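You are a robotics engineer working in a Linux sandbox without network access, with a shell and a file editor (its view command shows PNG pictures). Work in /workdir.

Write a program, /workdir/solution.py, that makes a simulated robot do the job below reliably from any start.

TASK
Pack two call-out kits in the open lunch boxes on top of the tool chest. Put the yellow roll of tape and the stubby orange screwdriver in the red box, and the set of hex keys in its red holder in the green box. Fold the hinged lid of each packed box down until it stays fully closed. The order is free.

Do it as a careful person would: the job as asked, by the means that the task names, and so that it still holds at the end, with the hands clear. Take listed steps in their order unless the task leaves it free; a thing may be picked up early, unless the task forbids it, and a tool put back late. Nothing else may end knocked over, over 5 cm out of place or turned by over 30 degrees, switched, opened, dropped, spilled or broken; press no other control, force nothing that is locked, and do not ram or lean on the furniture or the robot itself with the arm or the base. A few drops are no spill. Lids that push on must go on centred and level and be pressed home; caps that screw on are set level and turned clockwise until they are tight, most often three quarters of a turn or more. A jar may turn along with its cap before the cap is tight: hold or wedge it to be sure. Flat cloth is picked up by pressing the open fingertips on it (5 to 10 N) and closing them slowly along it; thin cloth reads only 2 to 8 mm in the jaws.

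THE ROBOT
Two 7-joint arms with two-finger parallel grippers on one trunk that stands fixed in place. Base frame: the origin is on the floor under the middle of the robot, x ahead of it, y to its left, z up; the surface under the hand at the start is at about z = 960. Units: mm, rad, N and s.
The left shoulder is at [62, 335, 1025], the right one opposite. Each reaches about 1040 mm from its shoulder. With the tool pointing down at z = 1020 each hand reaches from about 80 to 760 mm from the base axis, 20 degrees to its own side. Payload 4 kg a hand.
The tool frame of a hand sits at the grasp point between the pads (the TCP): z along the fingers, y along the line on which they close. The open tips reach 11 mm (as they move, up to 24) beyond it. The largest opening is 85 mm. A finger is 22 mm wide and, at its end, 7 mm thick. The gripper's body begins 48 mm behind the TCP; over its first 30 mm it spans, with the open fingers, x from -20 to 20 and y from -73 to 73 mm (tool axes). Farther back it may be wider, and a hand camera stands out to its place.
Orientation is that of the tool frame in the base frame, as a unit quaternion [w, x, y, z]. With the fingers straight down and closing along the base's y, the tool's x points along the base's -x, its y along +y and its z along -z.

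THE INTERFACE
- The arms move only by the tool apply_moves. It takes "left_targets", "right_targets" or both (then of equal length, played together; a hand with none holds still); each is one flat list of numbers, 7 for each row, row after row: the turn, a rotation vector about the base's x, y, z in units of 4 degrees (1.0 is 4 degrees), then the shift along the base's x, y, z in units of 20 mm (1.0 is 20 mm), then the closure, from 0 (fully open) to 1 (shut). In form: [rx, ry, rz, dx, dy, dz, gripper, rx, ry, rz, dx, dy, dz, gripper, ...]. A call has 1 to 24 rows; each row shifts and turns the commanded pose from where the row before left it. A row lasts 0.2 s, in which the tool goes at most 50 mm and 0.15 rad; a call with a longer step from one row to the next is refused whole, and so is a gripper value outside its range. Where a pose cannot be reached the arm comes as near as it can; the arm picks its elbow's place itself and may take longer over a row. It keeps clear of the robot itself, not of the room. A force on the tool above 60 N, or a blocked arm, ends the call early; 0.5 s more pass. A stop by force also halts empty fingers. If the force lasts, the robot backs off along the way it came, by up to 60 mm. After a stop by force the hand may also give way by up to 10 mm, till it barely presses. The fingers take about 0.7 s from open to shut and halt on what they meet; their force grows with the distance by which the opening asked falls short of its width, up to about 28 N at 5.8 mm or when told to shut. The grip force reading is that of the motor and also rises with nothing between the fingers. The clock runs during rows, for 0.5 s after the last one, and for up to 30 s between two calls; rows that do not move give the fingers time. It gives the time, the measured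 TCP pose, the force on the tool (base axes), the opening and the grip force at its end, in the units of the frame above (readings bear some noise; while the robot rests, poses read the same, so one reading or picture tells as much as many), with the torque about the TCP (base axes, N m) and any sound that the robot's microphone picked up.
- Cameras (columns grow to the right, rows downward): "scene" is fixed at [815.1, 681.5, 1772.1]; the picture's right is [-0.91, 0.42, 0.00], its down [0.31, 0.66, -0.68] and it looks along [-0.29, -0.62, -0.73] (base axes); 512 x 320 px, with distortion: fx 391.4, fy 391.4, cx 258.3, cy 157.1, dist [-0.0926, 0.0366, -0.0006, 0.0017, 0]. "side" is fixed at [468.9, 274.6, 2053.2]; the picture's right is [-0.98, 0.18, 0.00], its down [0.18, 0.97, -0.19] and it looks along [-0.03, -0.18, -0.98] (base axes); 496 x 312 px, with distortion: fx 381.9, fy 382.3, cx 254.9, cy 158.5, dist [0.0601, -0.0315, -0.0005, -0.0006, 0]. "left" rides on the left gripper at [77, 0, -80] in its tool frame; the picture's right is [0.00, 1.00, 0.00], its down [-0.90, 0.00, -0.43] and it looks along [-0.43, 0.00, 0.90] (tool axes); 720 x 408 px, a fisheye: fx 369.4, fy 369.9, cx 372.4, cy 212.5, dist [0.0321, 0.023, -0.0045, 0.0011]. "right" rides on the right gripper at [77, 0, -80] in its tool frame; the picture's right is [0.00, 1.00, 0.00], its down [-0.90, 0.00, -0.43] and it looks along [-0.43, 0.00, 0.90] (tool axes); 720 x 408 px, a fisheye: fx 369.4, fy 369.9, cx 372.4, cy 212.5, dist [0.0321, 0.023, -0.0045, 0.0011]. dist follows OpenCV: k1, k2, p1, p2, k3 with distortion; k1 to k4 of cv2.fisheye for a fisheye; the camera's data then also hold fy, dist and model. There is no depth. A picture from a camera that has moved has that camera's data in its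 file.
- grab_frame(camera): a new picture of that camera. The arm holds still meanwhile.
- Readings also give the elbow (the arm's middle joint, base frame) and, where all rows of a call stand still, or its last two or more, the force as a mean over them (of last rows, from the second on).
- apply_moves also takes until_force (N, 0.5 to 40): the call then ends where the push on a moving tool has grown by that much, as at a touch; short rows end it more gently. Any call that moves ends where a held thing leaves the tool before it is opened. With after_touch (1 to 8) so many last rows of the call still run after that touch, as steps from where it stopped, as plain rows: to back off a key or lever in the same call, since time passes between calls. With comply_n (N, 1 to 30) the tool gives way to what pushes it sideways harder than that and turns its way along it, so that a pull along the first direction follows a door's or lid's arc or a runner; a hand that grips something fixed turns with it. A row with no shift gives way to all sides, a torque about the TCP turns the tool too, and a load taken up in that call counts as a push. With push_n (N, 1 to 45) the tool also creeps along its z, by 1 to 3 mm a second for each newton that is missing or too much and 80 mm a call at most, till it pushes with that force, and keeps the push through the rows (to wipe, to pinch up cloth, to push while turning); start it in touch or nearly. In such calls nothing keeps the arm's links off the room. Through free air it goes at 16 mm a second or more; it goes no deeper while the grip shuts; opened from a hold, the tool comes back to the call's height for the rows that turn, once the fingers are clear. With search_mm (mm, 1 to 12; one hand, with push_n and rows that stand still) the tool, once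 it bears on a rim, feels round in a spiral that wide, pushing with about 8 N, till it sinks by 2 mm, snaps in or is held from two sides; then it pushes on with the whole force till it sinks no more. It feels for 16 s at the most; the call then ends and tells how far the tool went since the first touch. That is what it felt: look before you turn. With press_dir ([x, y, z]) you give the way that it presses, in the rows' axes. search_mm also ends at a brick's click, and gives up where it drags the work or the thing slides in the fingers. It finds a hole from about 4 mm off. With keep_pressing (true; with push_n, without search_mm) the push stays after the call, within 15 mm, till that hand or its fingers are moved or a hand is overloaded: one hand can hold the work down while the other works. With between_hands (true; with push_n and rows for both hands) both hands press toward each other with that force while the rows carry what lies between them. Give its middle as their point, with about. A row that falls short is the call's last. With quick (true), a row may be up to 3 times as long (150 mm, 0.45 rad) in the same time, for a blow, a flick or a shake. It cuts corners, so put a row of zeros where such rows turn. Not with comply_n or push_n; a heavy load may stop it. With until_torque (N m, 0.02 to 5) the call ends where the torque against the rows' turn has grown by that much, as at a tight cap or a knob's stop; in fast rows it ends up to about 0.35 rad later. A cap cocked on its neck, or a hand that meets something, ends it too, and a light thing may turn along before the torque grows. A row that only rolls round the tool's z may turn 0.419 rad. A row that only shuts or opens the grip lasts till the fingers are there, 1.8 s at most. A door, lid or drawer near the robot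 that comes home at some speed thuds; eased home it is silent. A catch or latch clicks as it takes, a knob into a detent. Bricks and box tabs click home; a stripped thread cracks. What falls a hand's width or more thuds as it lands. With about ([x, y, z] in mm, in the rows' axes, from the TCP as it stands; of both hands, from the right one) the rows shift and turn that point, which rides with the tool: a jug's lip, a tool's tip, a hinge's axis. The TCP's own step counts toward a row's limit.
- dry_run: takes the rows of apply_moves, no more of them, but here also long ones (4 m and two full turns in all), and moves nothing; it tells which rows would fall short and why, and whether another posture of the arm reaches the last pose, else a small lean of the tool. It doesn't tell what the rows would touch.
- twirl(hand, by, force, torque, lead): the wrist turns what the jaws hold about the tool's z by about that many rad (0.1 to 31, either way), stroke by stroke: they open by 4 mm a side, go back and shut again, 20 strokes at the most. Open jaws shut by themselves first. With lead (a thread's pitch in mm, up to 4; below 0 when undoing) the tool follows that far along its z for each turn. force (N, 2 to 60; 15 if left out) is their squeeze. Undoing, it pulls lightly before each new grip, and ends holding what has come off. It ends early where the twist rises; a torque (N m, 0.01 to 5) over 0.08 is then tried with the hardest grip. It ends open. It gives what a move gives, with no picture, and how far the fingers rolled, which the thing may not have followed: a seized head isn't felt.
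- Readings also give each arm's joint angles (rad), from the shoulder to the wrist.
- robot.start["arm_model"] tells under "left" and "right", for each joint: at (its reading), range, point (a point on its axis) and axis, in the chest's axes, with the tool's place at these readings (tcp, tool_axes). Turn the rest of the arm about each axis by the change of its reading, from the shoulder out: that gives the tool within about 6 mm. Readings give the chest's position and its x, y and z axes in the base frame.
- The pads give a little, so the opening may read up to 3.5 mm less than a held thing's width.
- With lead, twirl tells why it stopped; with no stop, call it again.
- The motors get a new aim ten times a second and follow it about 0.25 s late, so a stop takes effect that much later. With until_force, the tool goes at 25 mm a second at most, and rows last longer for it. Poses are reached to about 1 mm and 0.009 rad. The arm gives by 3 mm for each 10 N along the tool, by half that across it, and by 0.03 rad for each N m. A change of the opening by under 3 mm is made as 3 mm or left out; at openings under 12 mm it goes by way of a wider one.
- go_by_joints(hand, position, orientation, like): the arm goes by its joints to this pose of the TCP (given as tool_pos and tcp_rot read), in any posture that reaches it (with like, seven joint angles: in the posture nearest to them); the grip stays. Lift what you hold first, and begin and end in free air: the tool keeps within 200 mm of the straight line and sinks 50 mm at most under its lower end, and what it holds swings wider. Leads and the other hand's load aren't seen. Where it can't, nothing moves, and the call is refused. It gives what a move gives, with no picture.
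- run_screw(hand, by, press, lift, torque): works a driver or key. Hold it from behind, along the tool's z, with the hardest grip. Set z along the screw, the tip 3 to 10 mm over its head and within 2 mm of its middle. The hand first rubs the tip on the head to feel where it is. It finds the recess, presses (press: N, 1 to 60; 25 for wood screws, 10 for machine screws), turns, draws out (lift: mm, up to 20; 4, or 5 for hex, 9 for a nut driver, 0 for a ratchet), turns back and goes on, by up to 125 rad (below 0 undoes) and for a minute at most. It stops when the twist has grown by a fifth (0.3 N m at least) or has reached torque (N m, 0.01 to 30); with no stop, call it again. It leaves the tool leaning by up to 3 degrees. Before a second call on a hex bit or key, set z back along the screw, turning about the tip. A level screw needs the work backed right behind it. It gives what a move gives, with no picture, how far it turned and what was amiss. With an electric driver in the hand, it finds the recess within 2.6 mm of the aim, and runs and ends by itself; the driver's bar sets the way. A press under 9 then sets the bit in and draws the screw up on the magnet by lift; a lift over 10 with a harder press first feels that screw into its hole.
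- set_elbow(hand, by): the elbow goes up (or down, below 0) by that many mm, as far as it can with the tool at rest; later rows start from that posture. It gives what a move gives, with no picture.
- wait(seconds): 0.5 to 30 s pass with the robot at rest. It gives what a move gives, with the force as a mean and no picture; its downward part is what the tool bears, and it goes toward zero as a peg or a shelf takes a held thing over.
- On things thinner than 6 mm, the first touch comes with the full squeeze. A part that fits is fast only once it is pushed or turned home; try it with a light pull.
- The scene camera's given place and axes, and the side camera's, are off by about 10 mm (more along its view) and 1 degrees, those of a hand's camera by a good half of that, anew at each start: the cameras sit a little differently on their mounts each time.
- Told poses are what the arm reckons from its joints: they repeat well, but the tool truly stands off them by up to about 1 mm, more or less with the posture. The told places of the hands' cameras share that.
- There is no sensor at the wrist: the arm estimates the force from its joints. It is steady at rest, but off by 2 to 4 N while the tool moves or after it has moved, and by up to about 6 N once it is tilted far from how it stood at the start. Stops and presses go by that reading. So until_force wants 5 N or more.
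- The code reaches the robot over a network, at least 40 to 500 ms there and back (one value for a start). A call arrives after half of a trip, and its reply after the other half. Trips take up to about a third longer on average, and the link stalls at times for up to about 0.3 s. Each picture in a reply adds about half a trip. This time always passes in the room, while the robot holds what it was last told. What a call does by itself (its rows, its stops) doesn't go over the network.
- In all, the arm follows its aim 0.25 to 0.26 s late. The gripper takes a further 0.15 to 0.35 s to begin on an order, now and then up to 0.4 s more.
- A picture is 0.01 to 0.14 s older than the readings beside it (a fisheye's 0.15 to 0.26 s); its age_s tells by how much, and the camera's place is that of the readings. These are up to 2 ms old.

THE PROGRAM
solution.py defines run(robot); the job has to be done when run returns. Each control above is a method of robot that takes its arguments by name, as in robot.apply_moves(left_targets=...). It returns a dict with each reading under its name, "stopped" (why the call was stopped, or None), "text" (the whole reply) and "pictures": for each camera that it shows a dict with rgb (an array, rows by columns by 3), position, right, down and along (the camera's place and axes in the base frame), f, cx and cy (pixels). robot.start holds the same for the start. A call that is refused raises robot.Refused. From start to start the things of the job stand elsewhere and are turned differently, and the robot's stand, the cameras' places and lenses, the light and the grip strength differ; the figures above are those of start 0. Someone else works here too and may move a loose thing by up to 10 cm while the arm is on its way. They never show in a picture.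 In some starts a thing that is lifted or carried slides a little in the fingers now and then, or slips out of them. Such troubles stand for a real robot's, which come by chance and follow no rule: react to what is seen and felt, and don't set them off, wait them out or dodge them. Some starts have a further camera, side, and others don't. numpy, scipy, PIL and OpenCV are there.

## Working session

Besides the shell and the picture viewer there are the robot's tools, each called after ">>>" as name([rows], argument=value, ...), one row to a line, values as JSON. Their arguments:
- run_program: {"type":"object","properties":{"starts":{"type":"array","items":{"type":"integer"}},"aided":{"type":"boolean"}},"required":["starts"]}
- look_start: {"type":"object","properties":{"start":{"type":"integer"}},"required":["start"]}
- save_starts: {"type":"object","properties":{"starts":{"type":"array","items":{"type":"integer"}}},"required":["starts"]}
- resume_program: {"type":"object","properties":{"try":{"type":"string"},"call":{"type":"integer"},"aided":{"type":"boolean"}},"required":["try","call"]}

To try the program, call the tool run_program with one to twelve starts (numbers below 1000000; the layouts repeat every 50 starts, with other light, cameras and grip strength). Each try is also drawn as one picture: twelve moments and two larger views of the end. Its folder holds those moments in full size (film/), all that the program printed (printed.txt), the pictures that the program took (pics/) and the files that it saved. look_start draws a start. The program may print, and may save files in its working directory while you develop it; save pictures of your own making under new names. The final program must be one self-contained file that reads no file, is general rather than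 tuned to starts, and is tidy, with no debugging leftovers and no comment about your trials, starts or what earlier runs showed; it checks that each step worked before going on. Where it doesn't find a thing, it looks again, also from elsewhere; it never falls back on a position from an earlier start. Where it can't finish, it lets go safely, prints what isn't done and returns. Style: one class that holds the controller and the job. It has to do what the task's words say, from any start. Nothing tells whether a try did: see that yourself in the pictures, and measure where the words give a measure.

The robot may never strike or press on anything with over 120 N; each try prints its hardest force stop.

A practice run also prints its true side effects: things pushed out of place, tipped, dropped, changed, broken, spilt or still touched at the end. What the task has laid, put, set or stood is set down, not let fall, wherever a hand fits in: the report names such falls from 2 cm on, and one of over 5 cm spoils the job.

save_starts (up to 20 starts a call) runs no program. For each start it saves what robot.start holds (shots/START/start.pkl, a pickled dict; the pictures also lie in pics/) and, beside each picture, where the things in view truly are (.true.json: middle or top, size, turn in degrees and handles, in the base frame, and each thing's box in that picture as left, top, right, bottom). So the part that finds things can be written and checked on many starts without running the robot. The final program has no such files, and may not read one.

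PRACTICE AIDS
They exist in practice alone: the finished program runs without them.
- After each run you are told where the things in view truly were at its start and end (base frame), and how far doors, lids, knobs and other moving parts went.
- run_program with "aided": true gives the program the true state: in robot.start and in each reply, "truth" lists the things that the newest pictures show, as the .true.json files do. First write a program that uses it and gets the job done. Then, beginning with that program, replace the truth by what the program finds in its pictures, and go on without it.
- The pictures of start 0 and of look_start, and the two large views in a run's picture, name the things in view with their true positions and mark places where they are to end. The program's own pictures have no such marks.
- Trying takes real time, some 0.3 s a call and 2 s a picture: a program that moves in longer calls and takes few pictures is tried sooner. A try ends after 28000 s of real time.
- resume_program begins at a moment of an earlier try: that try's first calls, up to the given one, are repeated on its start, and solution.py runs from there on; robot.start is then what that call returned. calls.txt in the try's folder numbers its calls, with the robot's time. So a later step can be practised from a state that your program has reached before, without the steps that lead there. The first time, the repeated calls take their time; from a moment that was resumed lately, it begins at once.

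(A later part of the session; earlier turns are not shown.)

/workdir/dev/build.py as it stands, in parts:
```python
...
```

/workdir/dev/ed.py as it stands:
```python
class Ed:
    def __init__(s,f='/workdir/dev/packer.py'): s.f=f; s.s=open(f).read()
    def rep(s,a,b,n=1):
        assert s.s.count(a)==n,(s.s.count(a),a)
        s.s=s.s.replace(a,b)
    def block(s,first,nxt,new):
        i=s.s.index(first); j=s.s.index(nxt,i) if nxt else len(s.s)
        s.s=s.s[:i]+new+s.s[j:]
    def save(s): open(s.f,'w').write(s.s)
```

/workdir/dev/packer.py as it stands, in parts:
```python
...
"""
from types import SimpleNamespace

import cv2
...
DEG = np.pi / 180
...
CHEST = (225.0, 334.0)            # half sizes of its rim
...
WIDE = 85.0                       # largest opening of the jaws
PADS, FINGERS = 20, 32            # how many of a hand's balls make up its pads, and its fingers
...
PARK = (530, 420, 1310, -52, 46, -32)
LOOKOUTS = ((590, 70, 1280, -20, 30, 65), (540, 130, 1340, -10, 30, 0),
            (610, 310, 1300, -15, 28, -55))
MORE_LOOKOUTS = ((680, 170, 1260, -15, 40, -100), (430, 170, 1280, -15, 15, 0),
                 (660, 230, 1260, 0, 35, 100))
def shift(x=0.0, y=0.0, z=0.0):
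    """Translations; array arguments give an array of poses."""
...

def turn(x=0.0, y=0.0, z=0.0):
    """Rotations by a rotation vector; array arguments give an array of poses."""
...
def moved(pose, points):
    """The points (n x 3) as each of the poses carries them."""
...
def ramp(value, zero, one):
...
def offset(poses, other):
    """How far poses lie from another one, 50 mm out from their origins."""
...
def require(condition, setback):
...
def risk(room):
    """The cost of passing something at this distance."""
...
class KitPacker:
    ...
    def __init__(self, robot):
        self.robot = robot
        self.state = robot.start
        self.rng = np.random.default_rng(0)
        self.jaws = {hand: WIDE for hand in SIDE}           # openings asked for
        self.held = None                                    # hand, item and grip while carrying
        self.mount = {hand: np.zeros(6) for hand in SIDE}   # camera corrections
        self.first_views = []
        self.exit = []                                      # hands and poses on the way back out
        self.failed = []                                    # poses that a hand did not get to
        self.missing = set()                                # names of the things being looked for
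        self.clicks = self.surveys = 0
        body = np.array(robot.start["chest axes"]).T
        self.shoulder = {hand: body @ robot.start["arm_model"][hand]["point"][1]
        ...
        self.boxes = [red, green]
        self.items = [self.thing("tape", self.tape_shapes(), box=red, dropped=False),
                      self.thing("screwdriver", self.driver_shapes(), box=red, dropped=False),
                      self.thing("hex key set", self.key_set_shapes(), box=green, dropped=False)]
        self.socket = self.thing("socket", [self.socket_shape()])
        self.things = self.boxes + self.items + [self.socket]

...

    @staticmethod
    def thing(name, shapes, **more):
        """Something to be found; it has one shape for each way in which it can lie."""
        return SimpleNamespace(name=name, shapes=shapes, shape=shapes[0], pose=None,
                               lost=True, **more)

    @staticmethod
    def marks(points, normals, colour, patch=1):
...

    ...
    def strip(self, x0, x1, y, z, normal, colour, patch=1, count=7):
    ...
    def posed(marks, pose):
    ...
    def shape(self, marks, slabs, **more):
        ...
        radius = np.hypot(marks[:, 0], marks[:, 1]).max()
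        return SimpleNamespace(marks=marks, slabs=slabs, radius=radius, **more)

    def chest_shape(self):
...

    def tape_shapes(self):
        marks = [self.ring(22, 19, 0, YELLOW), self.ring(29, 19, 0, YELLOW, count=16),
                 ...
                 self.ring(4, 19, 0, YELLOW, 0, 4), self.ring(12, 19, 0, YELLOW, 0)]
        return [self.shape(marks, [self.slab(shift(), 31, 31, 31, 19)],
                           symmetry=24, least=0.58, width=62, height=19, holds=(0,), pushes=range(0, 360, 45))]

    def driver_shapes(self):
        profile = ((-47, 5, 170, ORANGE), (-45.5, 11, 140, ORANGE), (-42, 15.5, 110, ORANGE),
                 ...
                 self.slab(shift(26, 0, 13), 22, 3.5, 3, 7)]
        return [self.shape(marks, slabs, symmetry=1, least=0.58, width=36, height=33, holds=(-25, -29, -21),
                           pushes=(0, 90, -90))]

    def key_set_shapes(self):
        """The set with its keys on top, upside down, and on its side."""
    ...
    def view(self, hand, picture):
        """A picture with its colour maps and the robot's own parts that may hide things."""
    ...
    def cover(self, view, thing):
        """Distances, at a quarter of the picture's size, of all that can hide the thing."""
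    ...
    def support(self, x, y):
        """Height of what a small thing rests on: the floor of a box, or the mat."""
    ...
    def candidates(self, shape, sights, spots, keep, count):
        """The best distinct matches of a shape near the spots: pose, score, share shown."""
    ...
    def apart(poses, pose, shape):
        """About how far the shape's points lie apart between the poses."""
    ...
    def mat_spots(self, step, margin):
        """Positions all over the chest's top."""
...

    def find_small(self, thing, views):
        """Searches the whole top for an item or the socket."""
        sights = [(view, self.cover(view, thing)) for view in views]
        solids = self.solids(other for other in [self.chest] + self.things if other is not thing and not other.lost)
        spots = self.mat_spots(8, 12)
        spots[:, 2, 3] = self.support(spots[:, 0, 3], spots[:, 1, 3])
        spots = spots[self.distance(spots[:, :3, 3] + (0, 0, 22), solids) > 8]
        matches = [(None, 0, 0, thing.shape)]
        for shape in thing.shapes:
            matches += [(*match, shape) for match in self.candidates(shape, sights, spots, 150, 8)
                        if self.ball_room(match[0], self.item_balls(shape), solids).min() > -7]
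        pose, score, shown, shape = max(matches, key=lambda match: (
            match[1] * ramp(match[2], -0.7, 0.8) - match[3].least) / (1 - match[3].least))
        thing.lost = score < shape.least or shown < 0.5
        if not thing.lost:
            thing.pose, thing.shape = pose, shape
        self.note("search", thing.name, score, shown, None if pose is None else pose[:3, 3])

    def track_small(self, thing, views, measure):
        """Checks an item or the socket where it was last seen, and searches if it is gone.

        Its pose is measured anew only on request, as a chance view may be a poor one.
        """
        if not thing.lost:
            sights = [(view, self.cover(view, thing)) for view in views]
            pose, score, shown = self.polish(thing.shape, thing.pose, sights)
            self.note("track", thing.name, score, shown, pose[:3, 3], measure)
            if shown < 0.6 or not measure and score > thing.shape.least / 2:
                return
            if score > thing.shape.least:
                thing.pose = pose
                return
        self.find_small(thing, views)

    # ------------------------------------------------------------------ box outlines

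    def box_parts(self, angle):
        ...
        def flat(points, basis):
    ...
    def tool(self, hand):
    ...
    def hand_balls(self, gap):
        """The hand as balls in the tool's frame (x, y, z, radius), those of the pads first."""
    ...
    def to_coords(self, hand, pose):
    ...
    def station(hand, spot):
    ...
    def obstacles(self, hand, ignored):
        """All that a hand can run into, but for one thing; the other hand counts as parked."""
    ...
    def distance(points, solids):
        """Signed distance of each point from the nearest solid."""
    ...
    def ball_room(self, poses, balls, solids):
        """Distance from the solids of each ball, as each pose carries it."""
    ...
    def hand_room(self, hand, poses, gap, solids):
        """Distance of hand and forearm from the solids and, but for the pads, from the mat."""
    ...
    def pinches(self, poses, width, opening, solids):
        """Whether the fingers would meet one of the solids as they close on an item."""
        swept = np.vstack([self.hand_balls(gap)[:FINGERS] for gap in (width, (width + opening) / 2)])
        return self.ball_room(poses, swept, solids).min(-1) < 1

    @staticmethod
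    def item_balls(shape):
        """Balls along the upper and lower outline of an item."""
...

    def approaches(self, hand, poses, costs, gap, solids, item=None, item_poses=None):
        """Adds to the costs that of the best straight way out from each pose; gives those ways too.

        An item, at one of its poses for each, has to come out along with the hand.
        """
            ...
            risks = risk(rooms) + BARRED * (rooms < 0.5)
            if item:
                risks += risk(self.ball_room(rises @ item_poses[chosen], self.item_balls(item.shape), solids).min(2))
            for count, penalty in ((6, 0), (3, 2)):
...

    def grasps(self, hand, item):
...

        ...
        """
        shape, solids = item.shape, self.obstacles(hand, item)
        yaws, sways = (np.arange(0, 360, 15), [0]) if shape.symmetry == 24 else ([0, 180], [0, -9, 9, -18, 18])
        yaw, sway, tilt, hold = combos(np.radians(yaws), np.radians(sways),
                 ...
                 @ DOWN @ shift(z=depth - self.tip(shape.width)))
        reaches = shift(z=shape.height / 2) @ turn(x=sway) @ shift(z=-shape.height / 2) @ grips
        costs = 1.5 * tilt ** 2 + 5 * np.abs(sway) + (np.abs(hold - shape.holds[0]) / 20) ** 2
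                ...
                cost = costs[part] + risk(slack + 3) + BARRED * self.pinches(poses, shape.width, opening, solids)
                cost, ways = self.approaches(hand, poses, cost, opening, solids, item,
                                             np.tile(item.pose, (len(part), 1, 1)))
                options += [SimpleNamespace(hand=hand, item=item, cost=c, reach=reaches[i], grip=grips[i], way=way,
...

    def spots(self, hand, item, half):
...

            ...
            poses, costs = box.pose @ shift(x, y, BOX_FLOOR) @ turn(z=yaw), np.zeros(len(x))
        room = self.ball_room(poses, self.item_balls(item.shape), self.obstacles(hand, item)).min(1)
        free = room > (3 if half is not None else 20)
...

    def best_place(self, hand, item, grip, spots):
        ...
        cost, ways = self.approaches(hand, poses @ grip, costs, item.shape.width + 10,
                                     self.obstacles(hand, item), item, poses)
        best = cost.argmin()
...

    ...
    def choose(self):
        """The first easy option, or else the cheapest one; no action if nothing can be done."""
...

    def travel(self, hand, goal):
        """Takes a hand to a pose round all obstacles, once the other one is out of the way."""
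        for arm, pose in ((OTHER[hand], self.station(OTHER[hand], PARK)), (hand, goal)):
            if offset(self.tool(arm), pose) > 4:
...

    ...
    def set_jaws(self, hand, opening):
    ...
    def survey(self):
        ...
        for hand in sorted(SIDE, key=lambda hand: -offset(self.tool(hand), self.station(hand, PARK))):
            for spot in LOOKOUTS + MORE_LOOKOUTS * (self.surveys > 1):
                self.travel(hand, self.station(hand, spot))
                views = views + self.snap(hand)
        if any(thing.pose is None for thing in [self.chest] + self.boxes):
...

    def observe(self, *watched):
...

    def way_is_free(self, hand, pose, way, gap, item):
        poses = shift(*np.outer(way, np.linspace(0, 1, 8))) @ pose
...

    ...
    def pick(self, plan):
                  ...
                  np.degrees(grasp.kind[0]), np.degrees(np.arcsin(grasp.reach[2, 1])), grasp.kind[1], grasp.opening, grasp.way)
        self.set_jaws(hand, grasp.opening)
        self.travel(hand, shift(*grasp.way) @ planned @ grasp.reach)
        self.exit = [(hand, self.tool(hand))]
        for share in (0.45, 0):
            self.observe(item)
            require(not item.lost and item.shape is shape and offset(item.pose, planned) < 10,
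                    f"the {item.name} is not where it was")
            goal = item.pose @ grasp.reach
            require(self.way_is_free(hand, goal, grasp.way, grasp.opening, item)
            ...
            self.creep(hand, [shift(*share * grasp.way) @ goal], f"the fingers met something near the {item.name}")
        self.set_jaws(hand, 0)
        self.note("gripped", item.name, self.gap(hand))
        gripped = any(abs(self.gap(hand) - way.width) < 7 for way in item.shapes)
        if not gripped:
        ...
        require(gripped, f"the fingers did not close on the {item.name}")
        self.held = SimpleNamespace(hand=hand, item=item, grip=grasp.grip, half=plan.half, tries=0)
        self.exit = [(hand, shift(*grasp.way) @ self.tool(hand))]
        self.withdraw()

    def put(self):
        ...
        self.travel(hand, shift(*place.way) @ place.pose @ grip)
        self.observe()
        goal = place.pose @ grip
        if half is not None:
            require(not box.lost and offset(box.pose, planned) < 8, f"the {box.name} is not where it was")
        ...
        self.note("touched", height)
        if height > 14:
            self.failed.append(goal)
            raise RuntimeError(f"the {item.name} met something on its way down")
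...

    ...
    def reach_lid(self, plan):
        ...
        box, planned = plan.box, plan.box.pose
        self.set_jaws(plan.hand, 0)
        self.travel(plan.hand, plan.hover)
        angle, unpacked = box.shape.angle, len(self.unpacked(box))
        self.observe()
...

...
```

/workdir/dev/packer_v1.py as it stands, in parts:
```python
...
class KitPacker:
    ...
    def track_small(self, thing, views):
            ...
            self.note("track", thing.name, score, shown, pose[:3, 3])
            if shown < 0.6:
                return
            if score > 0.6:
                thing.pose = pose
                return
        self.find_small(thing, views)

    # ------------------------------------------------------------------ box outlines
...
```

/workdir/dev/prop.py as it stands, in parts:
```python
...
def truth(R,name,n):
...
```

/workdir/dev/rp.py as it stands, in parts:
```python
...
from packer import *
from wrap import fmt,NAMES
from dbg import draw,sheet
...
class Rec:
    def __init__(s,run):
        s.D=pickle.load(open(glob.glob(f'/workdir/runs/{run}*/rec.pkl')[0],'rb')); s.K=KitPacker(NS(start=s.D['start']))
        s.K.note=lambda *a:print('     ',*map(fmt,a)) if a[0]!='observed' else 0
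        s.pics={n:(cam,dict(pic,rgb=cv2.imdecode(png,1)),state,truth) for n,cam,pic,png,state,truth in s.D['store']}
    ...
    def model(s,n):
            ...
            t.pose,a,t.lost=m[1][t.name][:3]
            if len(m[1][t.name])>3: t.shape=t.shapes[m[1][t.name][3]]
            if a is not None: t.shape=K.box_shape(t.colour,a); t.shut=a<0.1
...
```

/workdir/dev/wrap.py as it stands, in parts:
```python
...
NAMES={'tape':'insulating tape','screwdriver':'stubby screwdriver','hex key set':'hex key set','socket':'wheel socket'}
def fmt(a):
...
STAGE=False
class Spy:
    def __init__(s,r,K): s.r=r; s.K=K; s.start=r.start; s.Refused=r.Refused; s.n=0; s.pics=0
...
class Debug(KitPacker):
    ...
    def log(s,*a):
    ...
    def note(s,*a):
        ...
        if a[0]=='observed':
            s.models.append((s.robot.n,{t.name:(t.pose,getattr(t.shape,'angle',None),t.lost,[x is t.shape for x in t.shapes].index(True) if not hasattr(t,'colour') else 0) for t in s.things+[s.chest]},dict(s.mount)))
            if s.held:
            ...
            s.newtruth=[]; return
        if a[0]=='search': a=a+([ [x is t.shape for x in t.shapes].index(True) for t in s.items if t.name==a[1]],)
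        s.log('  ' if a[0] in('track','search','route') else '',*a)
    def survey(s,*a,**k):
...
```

View /tmp/a.png

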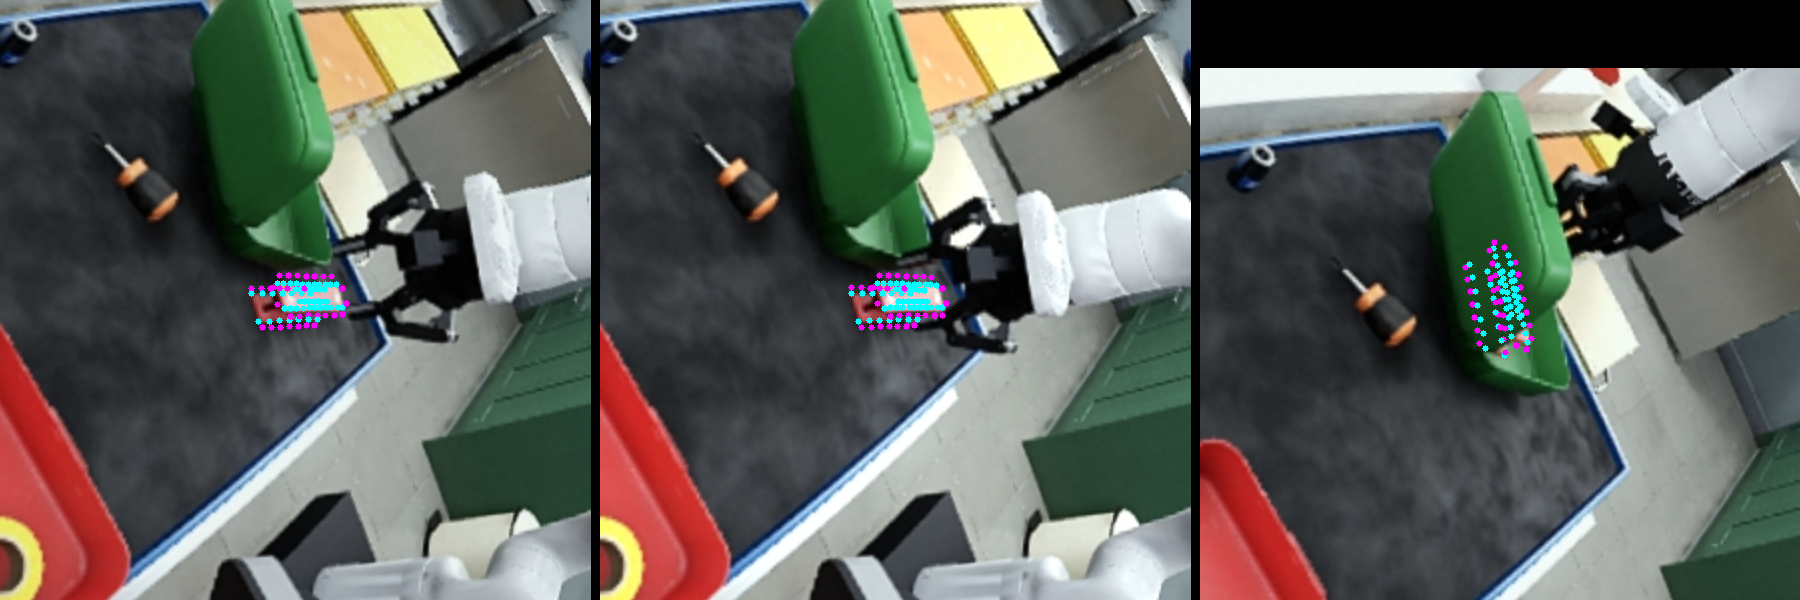

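```bash
cd /workdir/dev; cp packer.py packer_v2.py; python3 - <<'E'
from ed import Ed
e=Ed()
e.rep('''        self.items = [self.thing("tape", self.tape_shapes(), box=red, dropped=False),
                      self.thing("screwdriver", self.driver_shapes(), box=red, dropped=False),
                      self.thing("hex key set", self.key_set_shapes(), box=green, dropped=False)]
''','''        self.items = [self.thing("tape", [self.tape_shape()], (25, 40, 53, 66, 78, 90), box=red),
                      self.thing("screwdriver", [self.driver_shape()], (-35, -20, 18, 32, 46), box=red),
                      self.thing("hex key set", self.key_set_shapes(), (-38, -24, 24, 38), box=green)]
''')
e.rep('''    @staticmethod
    def thing(name, shapes, **more):
        """Something to be found; it has one shape for each way in which it can lie."""
        return SimpleNamespace(name=name, shapes=shapes, shape=shapes[0], pose=None,
                               lost=True, **more)
''','''    def thing(self, name, shapes, slants=(), **more):
        """Something to be found, with a shape for each way in which it can lie flat or be propped up."""
        propped = [self.propped(shape, slant * DEG) for shape in shapes for slant in slants]
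        return SimpleNamespace(name=name, shapes=shapes, propped=propped, shape=shapes[0], pose=None,
                               lost=True, dropped=False, **more)
''')
e.rep('''        return SimpleNamespace(marks=marks, slabs=slabs, radius=radius, **more)
''','''        shape = SimpleNamespace(marks=marks, slabs=slabs, radius=radius, slant=shift(), **more)
        shape.flat = shape
        return shape

    def propped(self, flat, angle):
        """A shape tipped about its y axis, with its lowest point on the ground."""
        balls, shape = self.item_balls(flat), copy(flat)
        shape.slant = shift(z=(balls[:, 3] - moved(turn(y=angle), balls[:, :3])[:, 2]).max()) @ turn(y=angle)
        shape.marks, shape.symmetry, shape.least = self.posed(flat.marks, shape.slant), 1, flat.least + 0.06
        shape.slabs = [copy(slab) for slab in flat.slabs]
        for slab in shape.slabs:
            slab.pose = shape.slant @ slab.pose
        return shape
''')
e.rep("from types import SimpleNamespace\n","from copy import copy\nfrom types import SimpleNamespace\n")
e.rep("def tape_shapes(self)","def tape_shape(self)")
e.rep('''        return [self.shape(marks, [self.slab(shift(), 31, 31, 31, 19)],
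                           symmetry=24, least=0.58, width=62, height=19, holds=(0,), pushes=range(0, 360, 45))]
''','''        return self.shape(marks, [self.slab(shift(), 31, 31, 31, 19)], symmetry=24, least=0.58,
                          width=62, height=19, holds=(0,), pushes=range(0, 360, 45))
''')
e.rep("def driver_shapes(self)","def driver_shape(self)")
e.rep('''        return [self.shape(marks, slabs, symmetry=1, least=0.58, width=36, height=33, holds=(-25, -29, -21),
                           pushes=(0, 90, -90))]
''','''        return self.shape(marks, slabs, symmetry=1, least=0.58,
                          width=36, height=33, holds=(-25, -29, -21), pushes=(0, 90, -90))
''')
e.block("    def find_small(self","    def track_small(",'''    def find_small(self, thing, views):
        """Searches the whole top for an item or the socket.

        What has fallen, or is not found lying flat, may be propped up: that takes a survey's views to tell.
        """
        sights = [(view, self.cover(view, thing)) for view in views]
        solids = self.solids(other for other in [self.chest] + self.things if other is not thing and not other.lost)
        spots = self.mat_spots(8, 12)
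        spots[:, 2, 3] = self.support(spots[:, 0, 3], spots[:, 1, 3])
        gaps = self.distance(spots[:, :3, 3] + (0, 0, 22), solids)
        matches = [(-np.inf, None, 0, 0, thing.shape)]

        def match(shape, spots, count, most_room):
            for pose, score, shown in self.candidates(shape, sights, spots, 150, count):
                if -7 < self.ball_room(pose, self.item_balls(shape), solids).min() < most_room:
                    merit = (score * ramp(shown, -0.7, 0.8) - shape.least) / (1 - shape.least)
                    matches.append((merit, pose, score, shown, shape))
            return max(matches, key=lambda found: found[0])

        for shape in thing.shapes:
            best = match(shape, spots[gaps > 8], 8, np.inf)
        if len(views) > 2 and (thing.dropped or best[0] < 0):
            for shape in thing.propped:
                on_edge = shape.slant[2, 2] < 0.1
                best = match(shape, spots[(gaps < 60) | on_edge], 3, np.inf if on_edge else 10)
        _, pose, score, shown, shape = best
        thing.lost = score < shape.least or shown < 0.5
        if not thing.lost:
            thing.pose, thing.shape = pose, shape
        self.note("search", thing.name, score, shown, None if pose is None else pose[:3, 3], shape)

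''')
e.rep('''                thing.pose = pose
                return
        self.find_small(thing, views)
''','''                thing.pose = pose
                return
        thing.lost = True
        if len(views) > 2 or not thing.dropped:
            self.find_small(thing, views)
''')
# planning with the flat shape
e.rep('''        swept = np.vstack([self.hand_balls(gap)[:FINGERS] for gap in (width, (width + opening) / 2)])
        return self.ball_room(poses, swept, solids).min(-1) < 1
''','''        swept = np.vstack([self.hand_balls(gap)[:FINGERS] for gap in np.linspace(width, opening, 3)])
        mat = self.chest.pose, self.slab(shift(z=-100), *CHEST, 1, 100)
        return self.ball_room(poses, swept, solids + [mat]).min(-1) < 1
''')
e.rep('"""Whether the fingers would meet one of the solids as they close on an item."""','"""Whether the fingers would meet the mat or one of the solids as they close on an item."""')
e.rep('''    def approaches(self, hand, poses, costs, gap, solids, item=None, item_poses=None):''','''    def approaches(self, hand, poses, costs, gap, solids, load=None, load_poses=None):''')
e.rep("        An item, at one of its poses for each, has to come out along with the hand.","        The shape of a load, at one of its poses for each, has to come out along with the hand.")
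e.rep('''            if item:
                risks += risk(self.ball_room(rises @ item_poses[chosen], self.item_balls(item.shape), solids).min(2))''','''            if load:
                risks += risk(self.ball_room(rises @ load_poses[chosen], self.item_balls(load), solids).min(2))''')
e.rep('''        shape, solids = item.shape, self.obstacles(hand, item)
        yaws, sways''','''        shape, solids = item.shape.flat, self.obstacles(hand, item)
        yaws, sways''')
e.rep("reaches = shift(z=shape.height / 2) @ turn(x=sway) @ shift(z=-shape.height / 2) @ grips","reaches = item.shape.slant @ shift(z=shape.height / 2) @ turn(x=sway) @ shift(z=-shape.height / 2) @ grips")
e.rep("opening, solids, item,\n","opening, solids, item.shape,\n")
e.rep("room = self.ball_room(poses, self.item_balls(item.shape), self.obstacles(hand, item)).min(1)","room = self.ball_room(poses, self.item_balls(item.shape.flat), self.obstacles(hand, item)).min(1)")
e.rep("self.obstacles(hand, item), item, poses)","self.obstacles(hand, item), item.shape.flat, poses)")
e.rep('''        self.held = SimpleNamespace(hand=hand, item=item, grip=grasp.grip, half=plan.half, tries=0)
''','''        self.held = SimpleNamespace(hand=hand, item=item, grip=grasp.grip, half=plan.half, tries=0)
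        item.shape = shape.flat
''')
e.rep('''            for spot in LOOKOUTS + MORE_LOOKOUTS * (self.surveys > 1):
''','''            if self.jaws[hand] < WIDE:
                self.set_jaws(hand, WIDE)
            for spot in LOOKOUTS + MORE_LOOKOUTS * (self.surveys > 1):
''')
e.rep("        if height > 14:\n","        if height > 7 + 7 * self.held.tries:      # it may have slid down in the fingers\n")
e.save()
s=open('wrap.py').read()
s=s.replace("        if a[0]=='search': a=a+([ [x is t.shape for x in t.shapes].index(True) for t in s.items if t.name==a[1]],)\n","        if a[0]=='search' and len(a)>5: a=a[:-1]+(desc(a[-1]),)\n")
s=s.replace("[x is t.shape for x in t.shapes].index(True) if not","[x is t.shape for x in t.shapes+t.propped].index(True) if not")
s=s.replace("class Spy:","def desc(sh): return f\"h{getattr(sh,'height',0)}/{sh.flat.least} slant {np.degrees(np.arctan2(sh.slant[0,2],sh.slant[2,2])):.0f}\"\nclass Spy:")
open('wrap.py','w').write(s)
s=open('rp.py').read()
s=s.replace("t.shape=t.shapes[m","t.shape=(t.shapes+t.propped)[m").replace("from wrap import fmt,NAMES","from wrap import fmt,NAMES,desc").replace("*map(fmt,a))","*[desc(x) if hasattr(x,'slant') else fmt(x) for x in a])")
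open('rp.py','w').write(s)
E
cat > prop2.py <<'E'
from prop import *
CASES=[('021_start208','hex key set',58),('021_start208','hex key set',157),('021_start208','tape',137),('021_start208','tape',157),('021_start209','tape',186),('021_start213','screwdriver',189),('021_start208','screwdriver',286),('020_start126','hex key set',58),('020_start127','tape',72),('020_start134','hex key set',143)]
for run,name,n in CASES:
    R=Rec(run); K=R.model(n); T=truth(R,name,n); print(run,name,T['centre'],T['yaw'],T.get('tilt'))
    it=[t for t in K.items if t.name==name][0]; it.dropped=True; it.lost=True; it.pose=None
    views=[R.view(k) for k in [k for k in R.pics if k<=n][-(12 if n==189 else 6):]]
    t=time.time(); K.find_small(it,views); t=time.time()-t
    if it.lost: continue
    print(f'      {t:.0f}s err',(it.pose@it.shape.slant@(0,0,it.shape.height/2,1))[:3]-T['centre'],end=' ')
    for o in K.items:
        if o is not it: o.lost=True
    K.boxes[it.box is K.boxes[0]].shut=True; K.state=dict(K.state)
    act,p=K.choose(); print(act and act.__name__,round(p.cost,1),getattr(p,'half','-'),hasattr(p,'grasp') and np.degrees(K.to_coords(p.grasp.hand,it.pose@p.grasp.reach)[3:]))
E
OMP_NUM_THREADS=1 python3 prop2.py
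```

```text
021_start208 hex key set [567.0, -190.0, 995.0] -169.0 25
      search hex key set 0.82 1.00 [ 571.9 -187.6  960. ] h28/0.45 slant 24
      5s err [-0.7  1.4 -2.5] pick 2.2 0 [33.8 -3.5  5.9]
021_start208 hex key set [567.0, -190.0, 995.0] -169.0 25
      search hex key set 0.86 1.00 [ 571.9 -187.4  960. ] h28/0.45 slant 24
      5s err [-0.7  1.5 -2.5] pick 2.2 0 [33.9 -3.2  5.3]
021_start208 tape [603.0, 326.0, 993.0] -173.0 48
      search tape 0.96 1.00 [595.3 329.4 963. ] h19/0.58 slant 53
      2s err [-0.7  0.5 -1.5] pick 7.0 0 [-4.5 23.6  0.4]
021_start208 tape [603.0, 326.0, 993.0] -173.0 48
      search tape 0.96 1.00 [595.3 329.4 963. ] h19/0.58 slant 53
      2s err [-0.7  0.5 -1.5] pick 7.1 0 [-4.5 23.6  0.4]
021_start209 tape [599.0, 243.0, 990.0] -70.0 90
      search tape 0.83 1.00 [606.4 246.1 960. ] h19/0.58 slant 90
      2s err [-1.6  0.2  1. ] pick 5.1 0 [ 40.4  22.1 151.3]
021_start213 screwdriver [583.0, 264.0, 996.0] 171.0 42
      search screwdriver 0.68 1.00 [597.7 260.6 960. ] h33/0.58 slant 46
      5s err [ 3.  -1.5 -0.5] pick 2.9 0 [26.  -0.7  1.6]
021_start208 screwdriver [451.0, 336.0, 974.0] -57.0 78
      search screwdriver 0.91 1.00 [448.2 332.6 960. ] h33/0.58 slant 0
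      2s err [-2.8 -3.4  2.5] pick 3.9 0 [-2.1 21.8 59.6]
020_start126 hex key set [448.0, -112.0, 974.0] 95.0 0
      search hex key set 0.94 1.00 [ 449.4 -111.3  960. ] h28/0.45 slant 0
      5s err [1.4 0.7 0. ] pick 0.7 0 [  7.9  18.4 -66.7]
020_start127 tape [603.0, 169.0, 969.0] 24.0 0
      search tape 0.98 1.00 [602.5 169.7 960. ] h19/0.58 slant 0
      2s err [-0.5  0.7  0.5] pick 2.6 0 [ 24.4  26.5 -47.3]
020_start134 hex key set [468.0, -207.0, 974.0] -131.0 0
      search hex key set 0.93 1.00 [ 468.4 -205.7  960. ] h28/0.45 slant 0
      5s err [0.4 1.3 0. ] pick 0.5 0 [  8.5   5.3 -32. ]
```

```bash
cd /workdir/dev; python3 - <<'E'
from ed import Ed
e=Ed()
e.rep('''    def travel(self, hand, goal):
        """Takes a hand to a pose round all obstacles, once the other one is out of the way."""
''','''    def travel(self, hand, goal, opening=None):
        """Takes a hand to a pose round all obstacles, once the other one is out of the way.

        Its jaws are first set to the opening, if one is given, at a place where they have room.
        """
        if opening not in (None, self.jaws[hand]):
            if self.hand_room(hand, self.tool(hand)[None], opening, self.obstacles(hand, None))[0] < 5:
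                self.travel(hand, self.station(hand, PARK))
            self.set_jaws(hand, opening)
''')
e.rep('''            if self.jaws[hand] < WIDE:
                self.set_jaws(hand, WIDE)
''','')
e.rep("                self.travel(hand, self.station(hand, spot))\n","                self.travel(hand, self.station(hand, spot), WIDE)\n")
e.rep('''        self.set_jaws(hand, grasp.opening)
        self.travel(hand, shift(*grasp.way) @ planned @ grasp.reach)
''','''        self.travel(hand, shift(*grasp.way) @ planned @ grasp.reach, grasp.opening)
''')
e.rep('''        self.set_jaws(hand, 0)
        self.travel(hand, plan.hover)
''','''        self.travel(hand, plan.hover, 0)
''')
e.rep('''        self.set_jaws(plan.hand, 0)
        self.travel(plan.hand, plan.hover)
''','''        self.travel(plan.hand, plan.hover, 0)
''')
e.rep('''            self.observe(item)
            require(not item.lost and item.shape is shape and offset(item.pose, planned) < 10,
                    f"the {item.name} is not where it was")
''','''            self.confirm(item, planned, 10, item)
''')
e.rep('''        self.set_jaws(hand, 0)
        self.note("gripped"''','''        self.confirm(item, planned, 10)
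        self.set_jaws(hand, 0)
        self.note("gripped"''')
e.rep('''        self.observe()
        require(not item.lost and offset(item.pose, planned) < 5, f"the {item.name} is not where it was")
''','''        self.confirm(item, planned, 5)
''')
e.rep('''    def way_is_free(self''','''    def confirm(self, item, planned, tolerance, *watched):
        """Looks whether an item still lies as it did when the plan was made."""
        shape = item.shape
        self.observe(*watched)
        require(not item.lost and item.shape is shape and offset(item.pose, planned) < tolerance,
                f"the {item.name} is not where it was")

    def way_is_free(self''')
e.rep('''        Its pose is measured anew only on request, as a chance view may be a poor one.
''','''        Small changes of its pose are taken over only on request, as a chance view may be a poor one.
''')
e.rep('''            if shown < 0.6 or not measure and score > thing.shape.least / 2:
                return
            if score > thing.shape.least:
                thing.pose = pose
                return
''','''            if shown < 0.6:
                return
            if score > thing.shape.least and (measure or self.apart(pose, thing.pose, thing.shape) > 15):
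                thing.pose = pose
            if score > thing.shape.least / (1 if measure else 2):
                return
''')
e.save()
E
python3 build.py stage; grep -n "self.apart(pose, thing.pose" packer.py; grep -h "track .* False" ../runs/0{17,18,19,20}*/log.txt | wc -l; OMP_NUM_THREADS=1 python3 - <<'E'
# how often would a chance view have displaced a resting thing by >15 mm with a passing score?
import glob,re,numpy as np
least={'tape':.58,'screwdriver':.58,'hex key set':.45,'socket':.53}
for f in sorted(glob.glob('/workdir/runs/01[789]*/log.txt')+glob.glob('/workdir/runs/020*/log.txt')):
    cur={}
    for l in open(f):
        m=re.search(r'(track|search) (tape|screwdriver|hex key set|socket) ([\d.]+) ([\d.]+) \[(.*?)\] ?(True|False)?',l)
        if 'gripped' in l: cur.pop(l.split('gripped ')[1].rsplit(' ',1)[0],None)
        if not m: continue
        n,sc,sh,p=m[2],float(m[3]),float(m[4]),np.array(m[5].split(),float)
        if m[6]=='False':
            if n in cur and sh>=.6 and sc>least[n] and np.linalg.norm(p-cur[n])>8: print(f.split('/')[3],l[:70].strip(),np.linalg.norm(p-cur[n]).round())
        elif sh>=.5 and sc>least[n]: cur[n]=p
E
```

```text
496:            if score > thing.shape.least and (measure or self.apart(pose, thing.pose, thing.shape) > 15):
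1258
018_start115 34    70s    track hex key set 0.97 0.83 [ 532.9 -278.7  960. ] False 29.0
020_start128 52   108s    track socket 0.56 0.60 [809.  -72.2 960. ] False 22.0
020_start129 50   104s    track socket 0.60 0.61 [795.5 -18.2 960. ] False 19.0
020_start134 38    98s    track hex key set 0.87 0.93 [ 510.9 -230.6  960. ] False 9.0
020_start134 42   104s    track hex key set 0.88 0.94 [ 510.7 -231.1  960. ] False 10.0
020_start134 50   125s    track hex key set 0.88 0.93 [ 511.1 -230.2  960. ] False 9.0
020_start134 58   141s    track hex key set 0.88 0.94 [ 510.7 -231.1  960. ] False 10.0
020_start134 64   158s    track hex key set 0.87 0.94 [ 510.7 -231.1  960. ] False 10.0
020_start134 68   164s    track hex key set 0.88 0.94 [ 510.7 -231.1  960. ] False 10.0
020_start134 77   190s    track hex key set 0.87 0.96 [ 510.7 -231.1  960. ] False 10.0
020_start134 85   207s    track hex key set 0.88 0.96 [ 510.7 -231.1  960. ] False 10.0
020_start134 91   220s    track hex key set 0.88 0.93 [ 511.3 -229.7  960. ] False 8.0
020_start134 98   238s    track hex key set 0.88 0.94 [ 510.7 -231.1  960. ] False 10.0
020_start134 103   245s    track hex key set 0.88 0.96 [ 510.7 -231.1  960. ] False 10.0
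```

>>> run_program(starts=[210,217,229,233], aided=true)

```text
start 210: the program ran to its end; ended at 551 s after 291 calls; force stops 0; side effects: stubby screwdriver was dropped, not set down; stubby screwdriver was let fall 6 cm into its place; picture: runs/022_start210/film.png
truly, at the start (base frame, mm): insulating tape middle [490.0, 201.0, 969.0], turned -99.0 degrees; lunch box middle [690.0, 164.0, 981.0], turned -24.0 degrees; stubby screwdriver middle [484.0, 0.0, 976.0], turned -106.0 degrees; lunch box lid middle [735.0, 266.0, 1070.0], turned to 105.0 degrees (shut 0.0, open 105.0); hex key set middle [524.0, -253.0, 974.0], turned -56.0 degrees; lunch box middle [665.0, -233.0, 981.0], turned -90.0 degrees; second lunch box lid middle [777.0, -234.0, 1070.0], turned to 105.0 degrees (shut 0.0, open 105.0)
truly, at the end (base frame, mm): insulating tape middle [736.0, 153.0, 973.0], turned -130.0 degrees; lunch box middle [690.0, 164.0, 981.0], turned -24.0 degrees; stubby screwdriver middle [581.0, 118.0, 977.0], turned 142.0 degrees; lunch box lid middle [735.0, 266.0, 1070.0], turned to 105.0 degrees (shut 0.0, open 105.0); hex key set middle [666.0, -234.0, 978.0], turned -90.0 degrees; lunch box middle [666.0, -233.0, 981.0], turned -91.0 degrees; second lunch box lid middle [663.0, -233.0, 1027.0], turned to -0.0 degrees (shut 0.0, open 105.0)
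truly, parts that move: lunch box lid turns from 0 (shut) to 105 (open) degrees: 105 at the start, 105 to 105 on the way, 105 at the end; second lunch box lid turns from 0 (shut) to 105 (open) degrees: 105 at the start, -0 to 105 on the way, -0 at the end; top tool chest drawer slides from 0 (shut) to 375 (open) mm: 0 at the start, 0 to 0 on the way, 0 at the end; top left relay cabinet drawer slides from 0 (shut) to 125 (open) mm: 0 at the start, 0 to 0 on the way, 0 at the end; second left relay cabinet drawer slides from 0 (shut) to 125 (open) mm: 0 at the start, 0 to 0 on the way, 0 at the end; top second relay cabinet drawer slides from 0 (shut) to 125 (open) mm: 0 at the start, 0 to 0 on the way, 0 at the end; shredder lid turns from 0 (shut) to 92 (open) degrees: -0 at the start, -0 to -0 on the way, -0 at the end; label printer lid turns from 0 (shut) to 92 (open) degrees: -0 at the start, -0 to -0 on the way, -0 at the end
Setback: staged drop of hex key set.
Setback: staged drop of tape.
Setback: staged drop of screwdriver.
Not done: the screwdriver is not in the red box; the red box is not shut.
shut [False, True] t 551.4

start 217: the program ran to its end; ended at 623 s after 363 calls; force stops 0; side effects: none; picture: runs/022_start217/film.png
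truly, at the start (base frame, mm): insulating tape middle [459.0, 285.0, 969.0], turned -37.0 degrees; lunch box middle [684.0, 124.0, 981.0], turned -117.0 degrees; stubby screwdriver middle [390.0, -41.0, 976.0], turned -16.0 degrees; lunch box lid middle [784.0, 73.0, 1070.0], turned to 105.0 degrees (shut 0.0, open 105.0); hex key set middle [430.0, -227.0, 974.0], turned 84.0 degrees; lunch box middle [577.0, -217.0, 981.0], turned 0.0 degrees; second lunch box lid middle [578.0, -105.0, 1070.0], turned to 105.0 degrees (shut 0.0, open 105.0); top tool chest drawer middle [461.0, 0.0, 872.0], slid to 0.0 (shut 0.0, open 375.0); wheel socket middle [680.0, -56.0, 980.0], turned -90.0 degrees
truly, at the end (base frame, mm): insulating tape middle [673.0, 80.0, 973.0], turned 132.0 degrees; lunch box middle [688.0, 124.0, 981.0], turned -118.0 degrees; stubby screwdriver middle [725.0, 152.0, 980.0], turned 31.0 degrees; lunch box lid middle [685.0, 126.0, 1027.0], turned to -0.0 degrees (shut 0.0, open 105.0); hex key set middle [581.0, -216.0, 982.0], turned -178.0 degrees; lunch box middle [583.0, -217.0, 981.0], turned 2.0 degrees; second lunch box lid middle [583.0, -220.0, 1027.0], turned to -0.0 degrees (shut 0.0, open 105.0)
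truly, parts that move: lunch box lid turns from 0 (shut) to 105 (open) degrees: 105 at the start, -0 to 105 on the way, -0 at the end; second lunch box lid turns from 0 (shut) to 105 (open) degrees: 105 at the start, -0 to 105 on the way, -0 at the end; top tool chest drawer slides from 0 (shut) to 375 (open) mm: 0 at the start, 0 to 0 on the way, 0 at the end; shredder lid turns from 0 (shut) to 92 (open) degrees: -0 at the start, -0 to -0 on the way, -0 at the end; top left relay cabinet drawer slides from 0 (shut) to 125 (open) mm: 0 at the start, 0 to 0 on the way, 0 at the end; second left relay cabinet drawer slides from 0 (shut) to 125 (open) mm: 0 at the start, 0 to 0 on the way, 0 at the end; third left relay cabinet drawer slides from 0 (shut) to 125 (open) mm: 0 at the start, 0 to 0 on the way, 0 at the end; top second relay cabinet drawer slides from 0 (shut) to 125 (open) mm: 0 at the start, 0 to 0 on the way, 0 at the end
Setback: the tape is not where it was.
Setback: the tape slipped out of the fingers.
Setback: staged drop of screwdriver.
Setback: the hex key set slipped out of the fingers.
Setback: staged drop of hex key set.
Setback: the hex key set is not where it was.
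Both kits are packed and shut.
shut [True, True] t 623.5

start 229: the program ran to its end; ended at 554 s after 293 calls; force stops 0; side effects: hex key set on the floor; hex key set was dropped, not set down; picture: runs/022_start229/film.png
truly, at the start (base frame, mm): insulating tape middle [419.0, 80.0, 969.0], turned 18.0 degrees; lunch box middle [642.0, 213.0, 981.0], turned -124.0 degrees; stubby screwdriver middle [547.0, -19.0, 976.0], turned 34.0 degrees; lunch box lid middle [735.0, 151.0, 1070.0], turned to 105.0 degrees (shut 0.0, open 105.0); hex key set middle [512.0, -215.0, 974.0], turned 11.0 degrees; lunch box middle [717.0, -170.0, 981.0], turned 180.0 degrees; second lunch box lid middle [717.0, -282.0, 1070.0], turned to 105.0 degrees (shut 0.0, open 105.0); top tool chest drawer middle [511.0, 0.0, 872.0], slid to 0.0 (shut 0.0, open 375.0)
truly, at the end (base frame, mm): insulating tape middle [660.0, 240.0, 973.0], turned -117.0 degrees; lunch box middle [642.0, 212.0, 981.0], turned -124.0 degrees; stubby screwdriver middle [623.0, 167.0, 978.0], turned -84.0 degrees; lunch box lid middle [640.0, 214.0, 1027.0], turned to -0.0 degrees (shut 0.0, open 105.0); hex key set middle [-27.0, -1129.0, 14.0], turned -35.0 degrees; lunch box middle [717.0, -170.0, 981.0], turned 180.0 degrees; second lunch box lid middle [716.0, -282.0, 1070.0], turned to 105.0 degrees (shut 0.0, open 105.0)
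truly, parts that move: lunch box lid turns from 0 (shut) to 105 (open) degrees: 105 at the start, -0 to 105 on the way, -0 at the end; second lunch box lid turns from 0 (shut) to 105 (open) degrees: 105 at the start, 105 to 105 on the way, 105 at the end; top tool chest drawer slides from 0 (shut) to 375 (open) mm: 0 at the start, 0 to 0 on the way, 0 at the end; second tool chest drawer slides from 0 (shut) to 375 (open) mm: 0 at the start, 0 to 0 on the way, 0 at the end; top left relay cabinet drawer slides from 0 (shut) to 125 (open) mm: 0 at the start, 0 to 0 on the way, 0 at the end; third tool chest drawer slides from 0 (shut) to 375 (open) mm: 0 at the start, 0 to 0 on the way, 0 at the end; second left relay cabinet drawer slides from 0 (shut) to 125 (open) mm: 0 at the start, 0 to 0 on the way, 0 at the end; third left relay cabinet drawer slides from 0 (shut) to 125 (open) mm: 0 at the start, 0 to 0 on the way, 0 at the end
Setback: staged drop of hex key set.
Setback: staged drop of screwdriver.
Setback: staged drop of tape.
Setback: something is where the tape was to go.
Not done: the hex key set is not in the green box; the green box is not shut.
shut [True, False] t 553.6

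start 233: the program ran to its end; ended at 624 s after 278 calls; force stops 0; side effects: hex key set was dropped, not set down; hex key set was let fall 5 cm into its place; picture: runs/022_start233/film.png
truly, at the start (base frame, mm): insulating tape middle [421.0, 13.0, 969.0], turned 96.0 degrees; lunch box middle [619.0, 223.0, 981.0], turned 27.0 degrees; stubby screwdriver middle [522.0, 15.0, 976.0], turned -107.0 degrees; lunch box lid middle [568.0, 323.0, 1070.0], turned to 105.0 degrees (shut 0.0, open 105.0); hex key set middle [428.0, -95.0, 974.0], turned 20.0 degrees; lunch box middle [609.0, -194.0, 981.0], turned -114.0 degrees; second lunch box lid middle [711.0, -239.0, 1070.0], turned to 105.0 degrees (shut 0.0, open 105.0); top tool chest drawer middle [461.0, 0.0, 872.0], slid to 0.0 (shut 0.0, open 375.0)
truly, at the end (base frame, mm): insulating tape middle [580.0, 202.0, 973.0], turned 107.0 degrees; lunch box middle [620.0, 223.0, 981.0], turned 27.0 degrees; stubby screwdriver middle [633.0, 243.0, 973.0], turned 161.0 degrees; lunch box lid middle [621.0, 221.0, 1027.0], turned to -0.0 degrees (shut 0.0, open 105.0); hex key set middle [605.0, -208.0, 978.0], turned 45.0 degrees; lunch box middle [609.0, -193.0, 981.0], turned -114.0 degrees; second lunch box lid middle [711.0, -239.0, 1070.0], turned to 105.0 degrees (shut 0.0, open 105.0)
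truly, parts that move: lunch box lid turns from 0 (shut) to 105 (open) degrees: 105 at the start, -0 to 105 on the way, -0 at the end; second lunch box lid turns from 0 (shut) to 105 (open) degrees: 105 at the start, 105 to 105 on the way, 105 at the end; top tool chest drawer slides from 0 (shut) to 375 (open) mm: 0 at the start, 0 to 0 on the way, 0 at the end; top left relay cabinet drawer slides from 0 (shut) to 125 (open) mm: 0 at the start, 0 to 0 on the way, 0 at the end; shredder lid turns from 0 (shut) to 92 (open) degrees: -0 at the start, -0 to -0 on the way, -0 at the end
Setback: staged drop of hex key set.
Setback: staged drop of tape.
Setback: staged drop of screwdriver.
Not done: the hex key set is not in the green box; the green box is not shut.
shut [True, False] t 623.9
```

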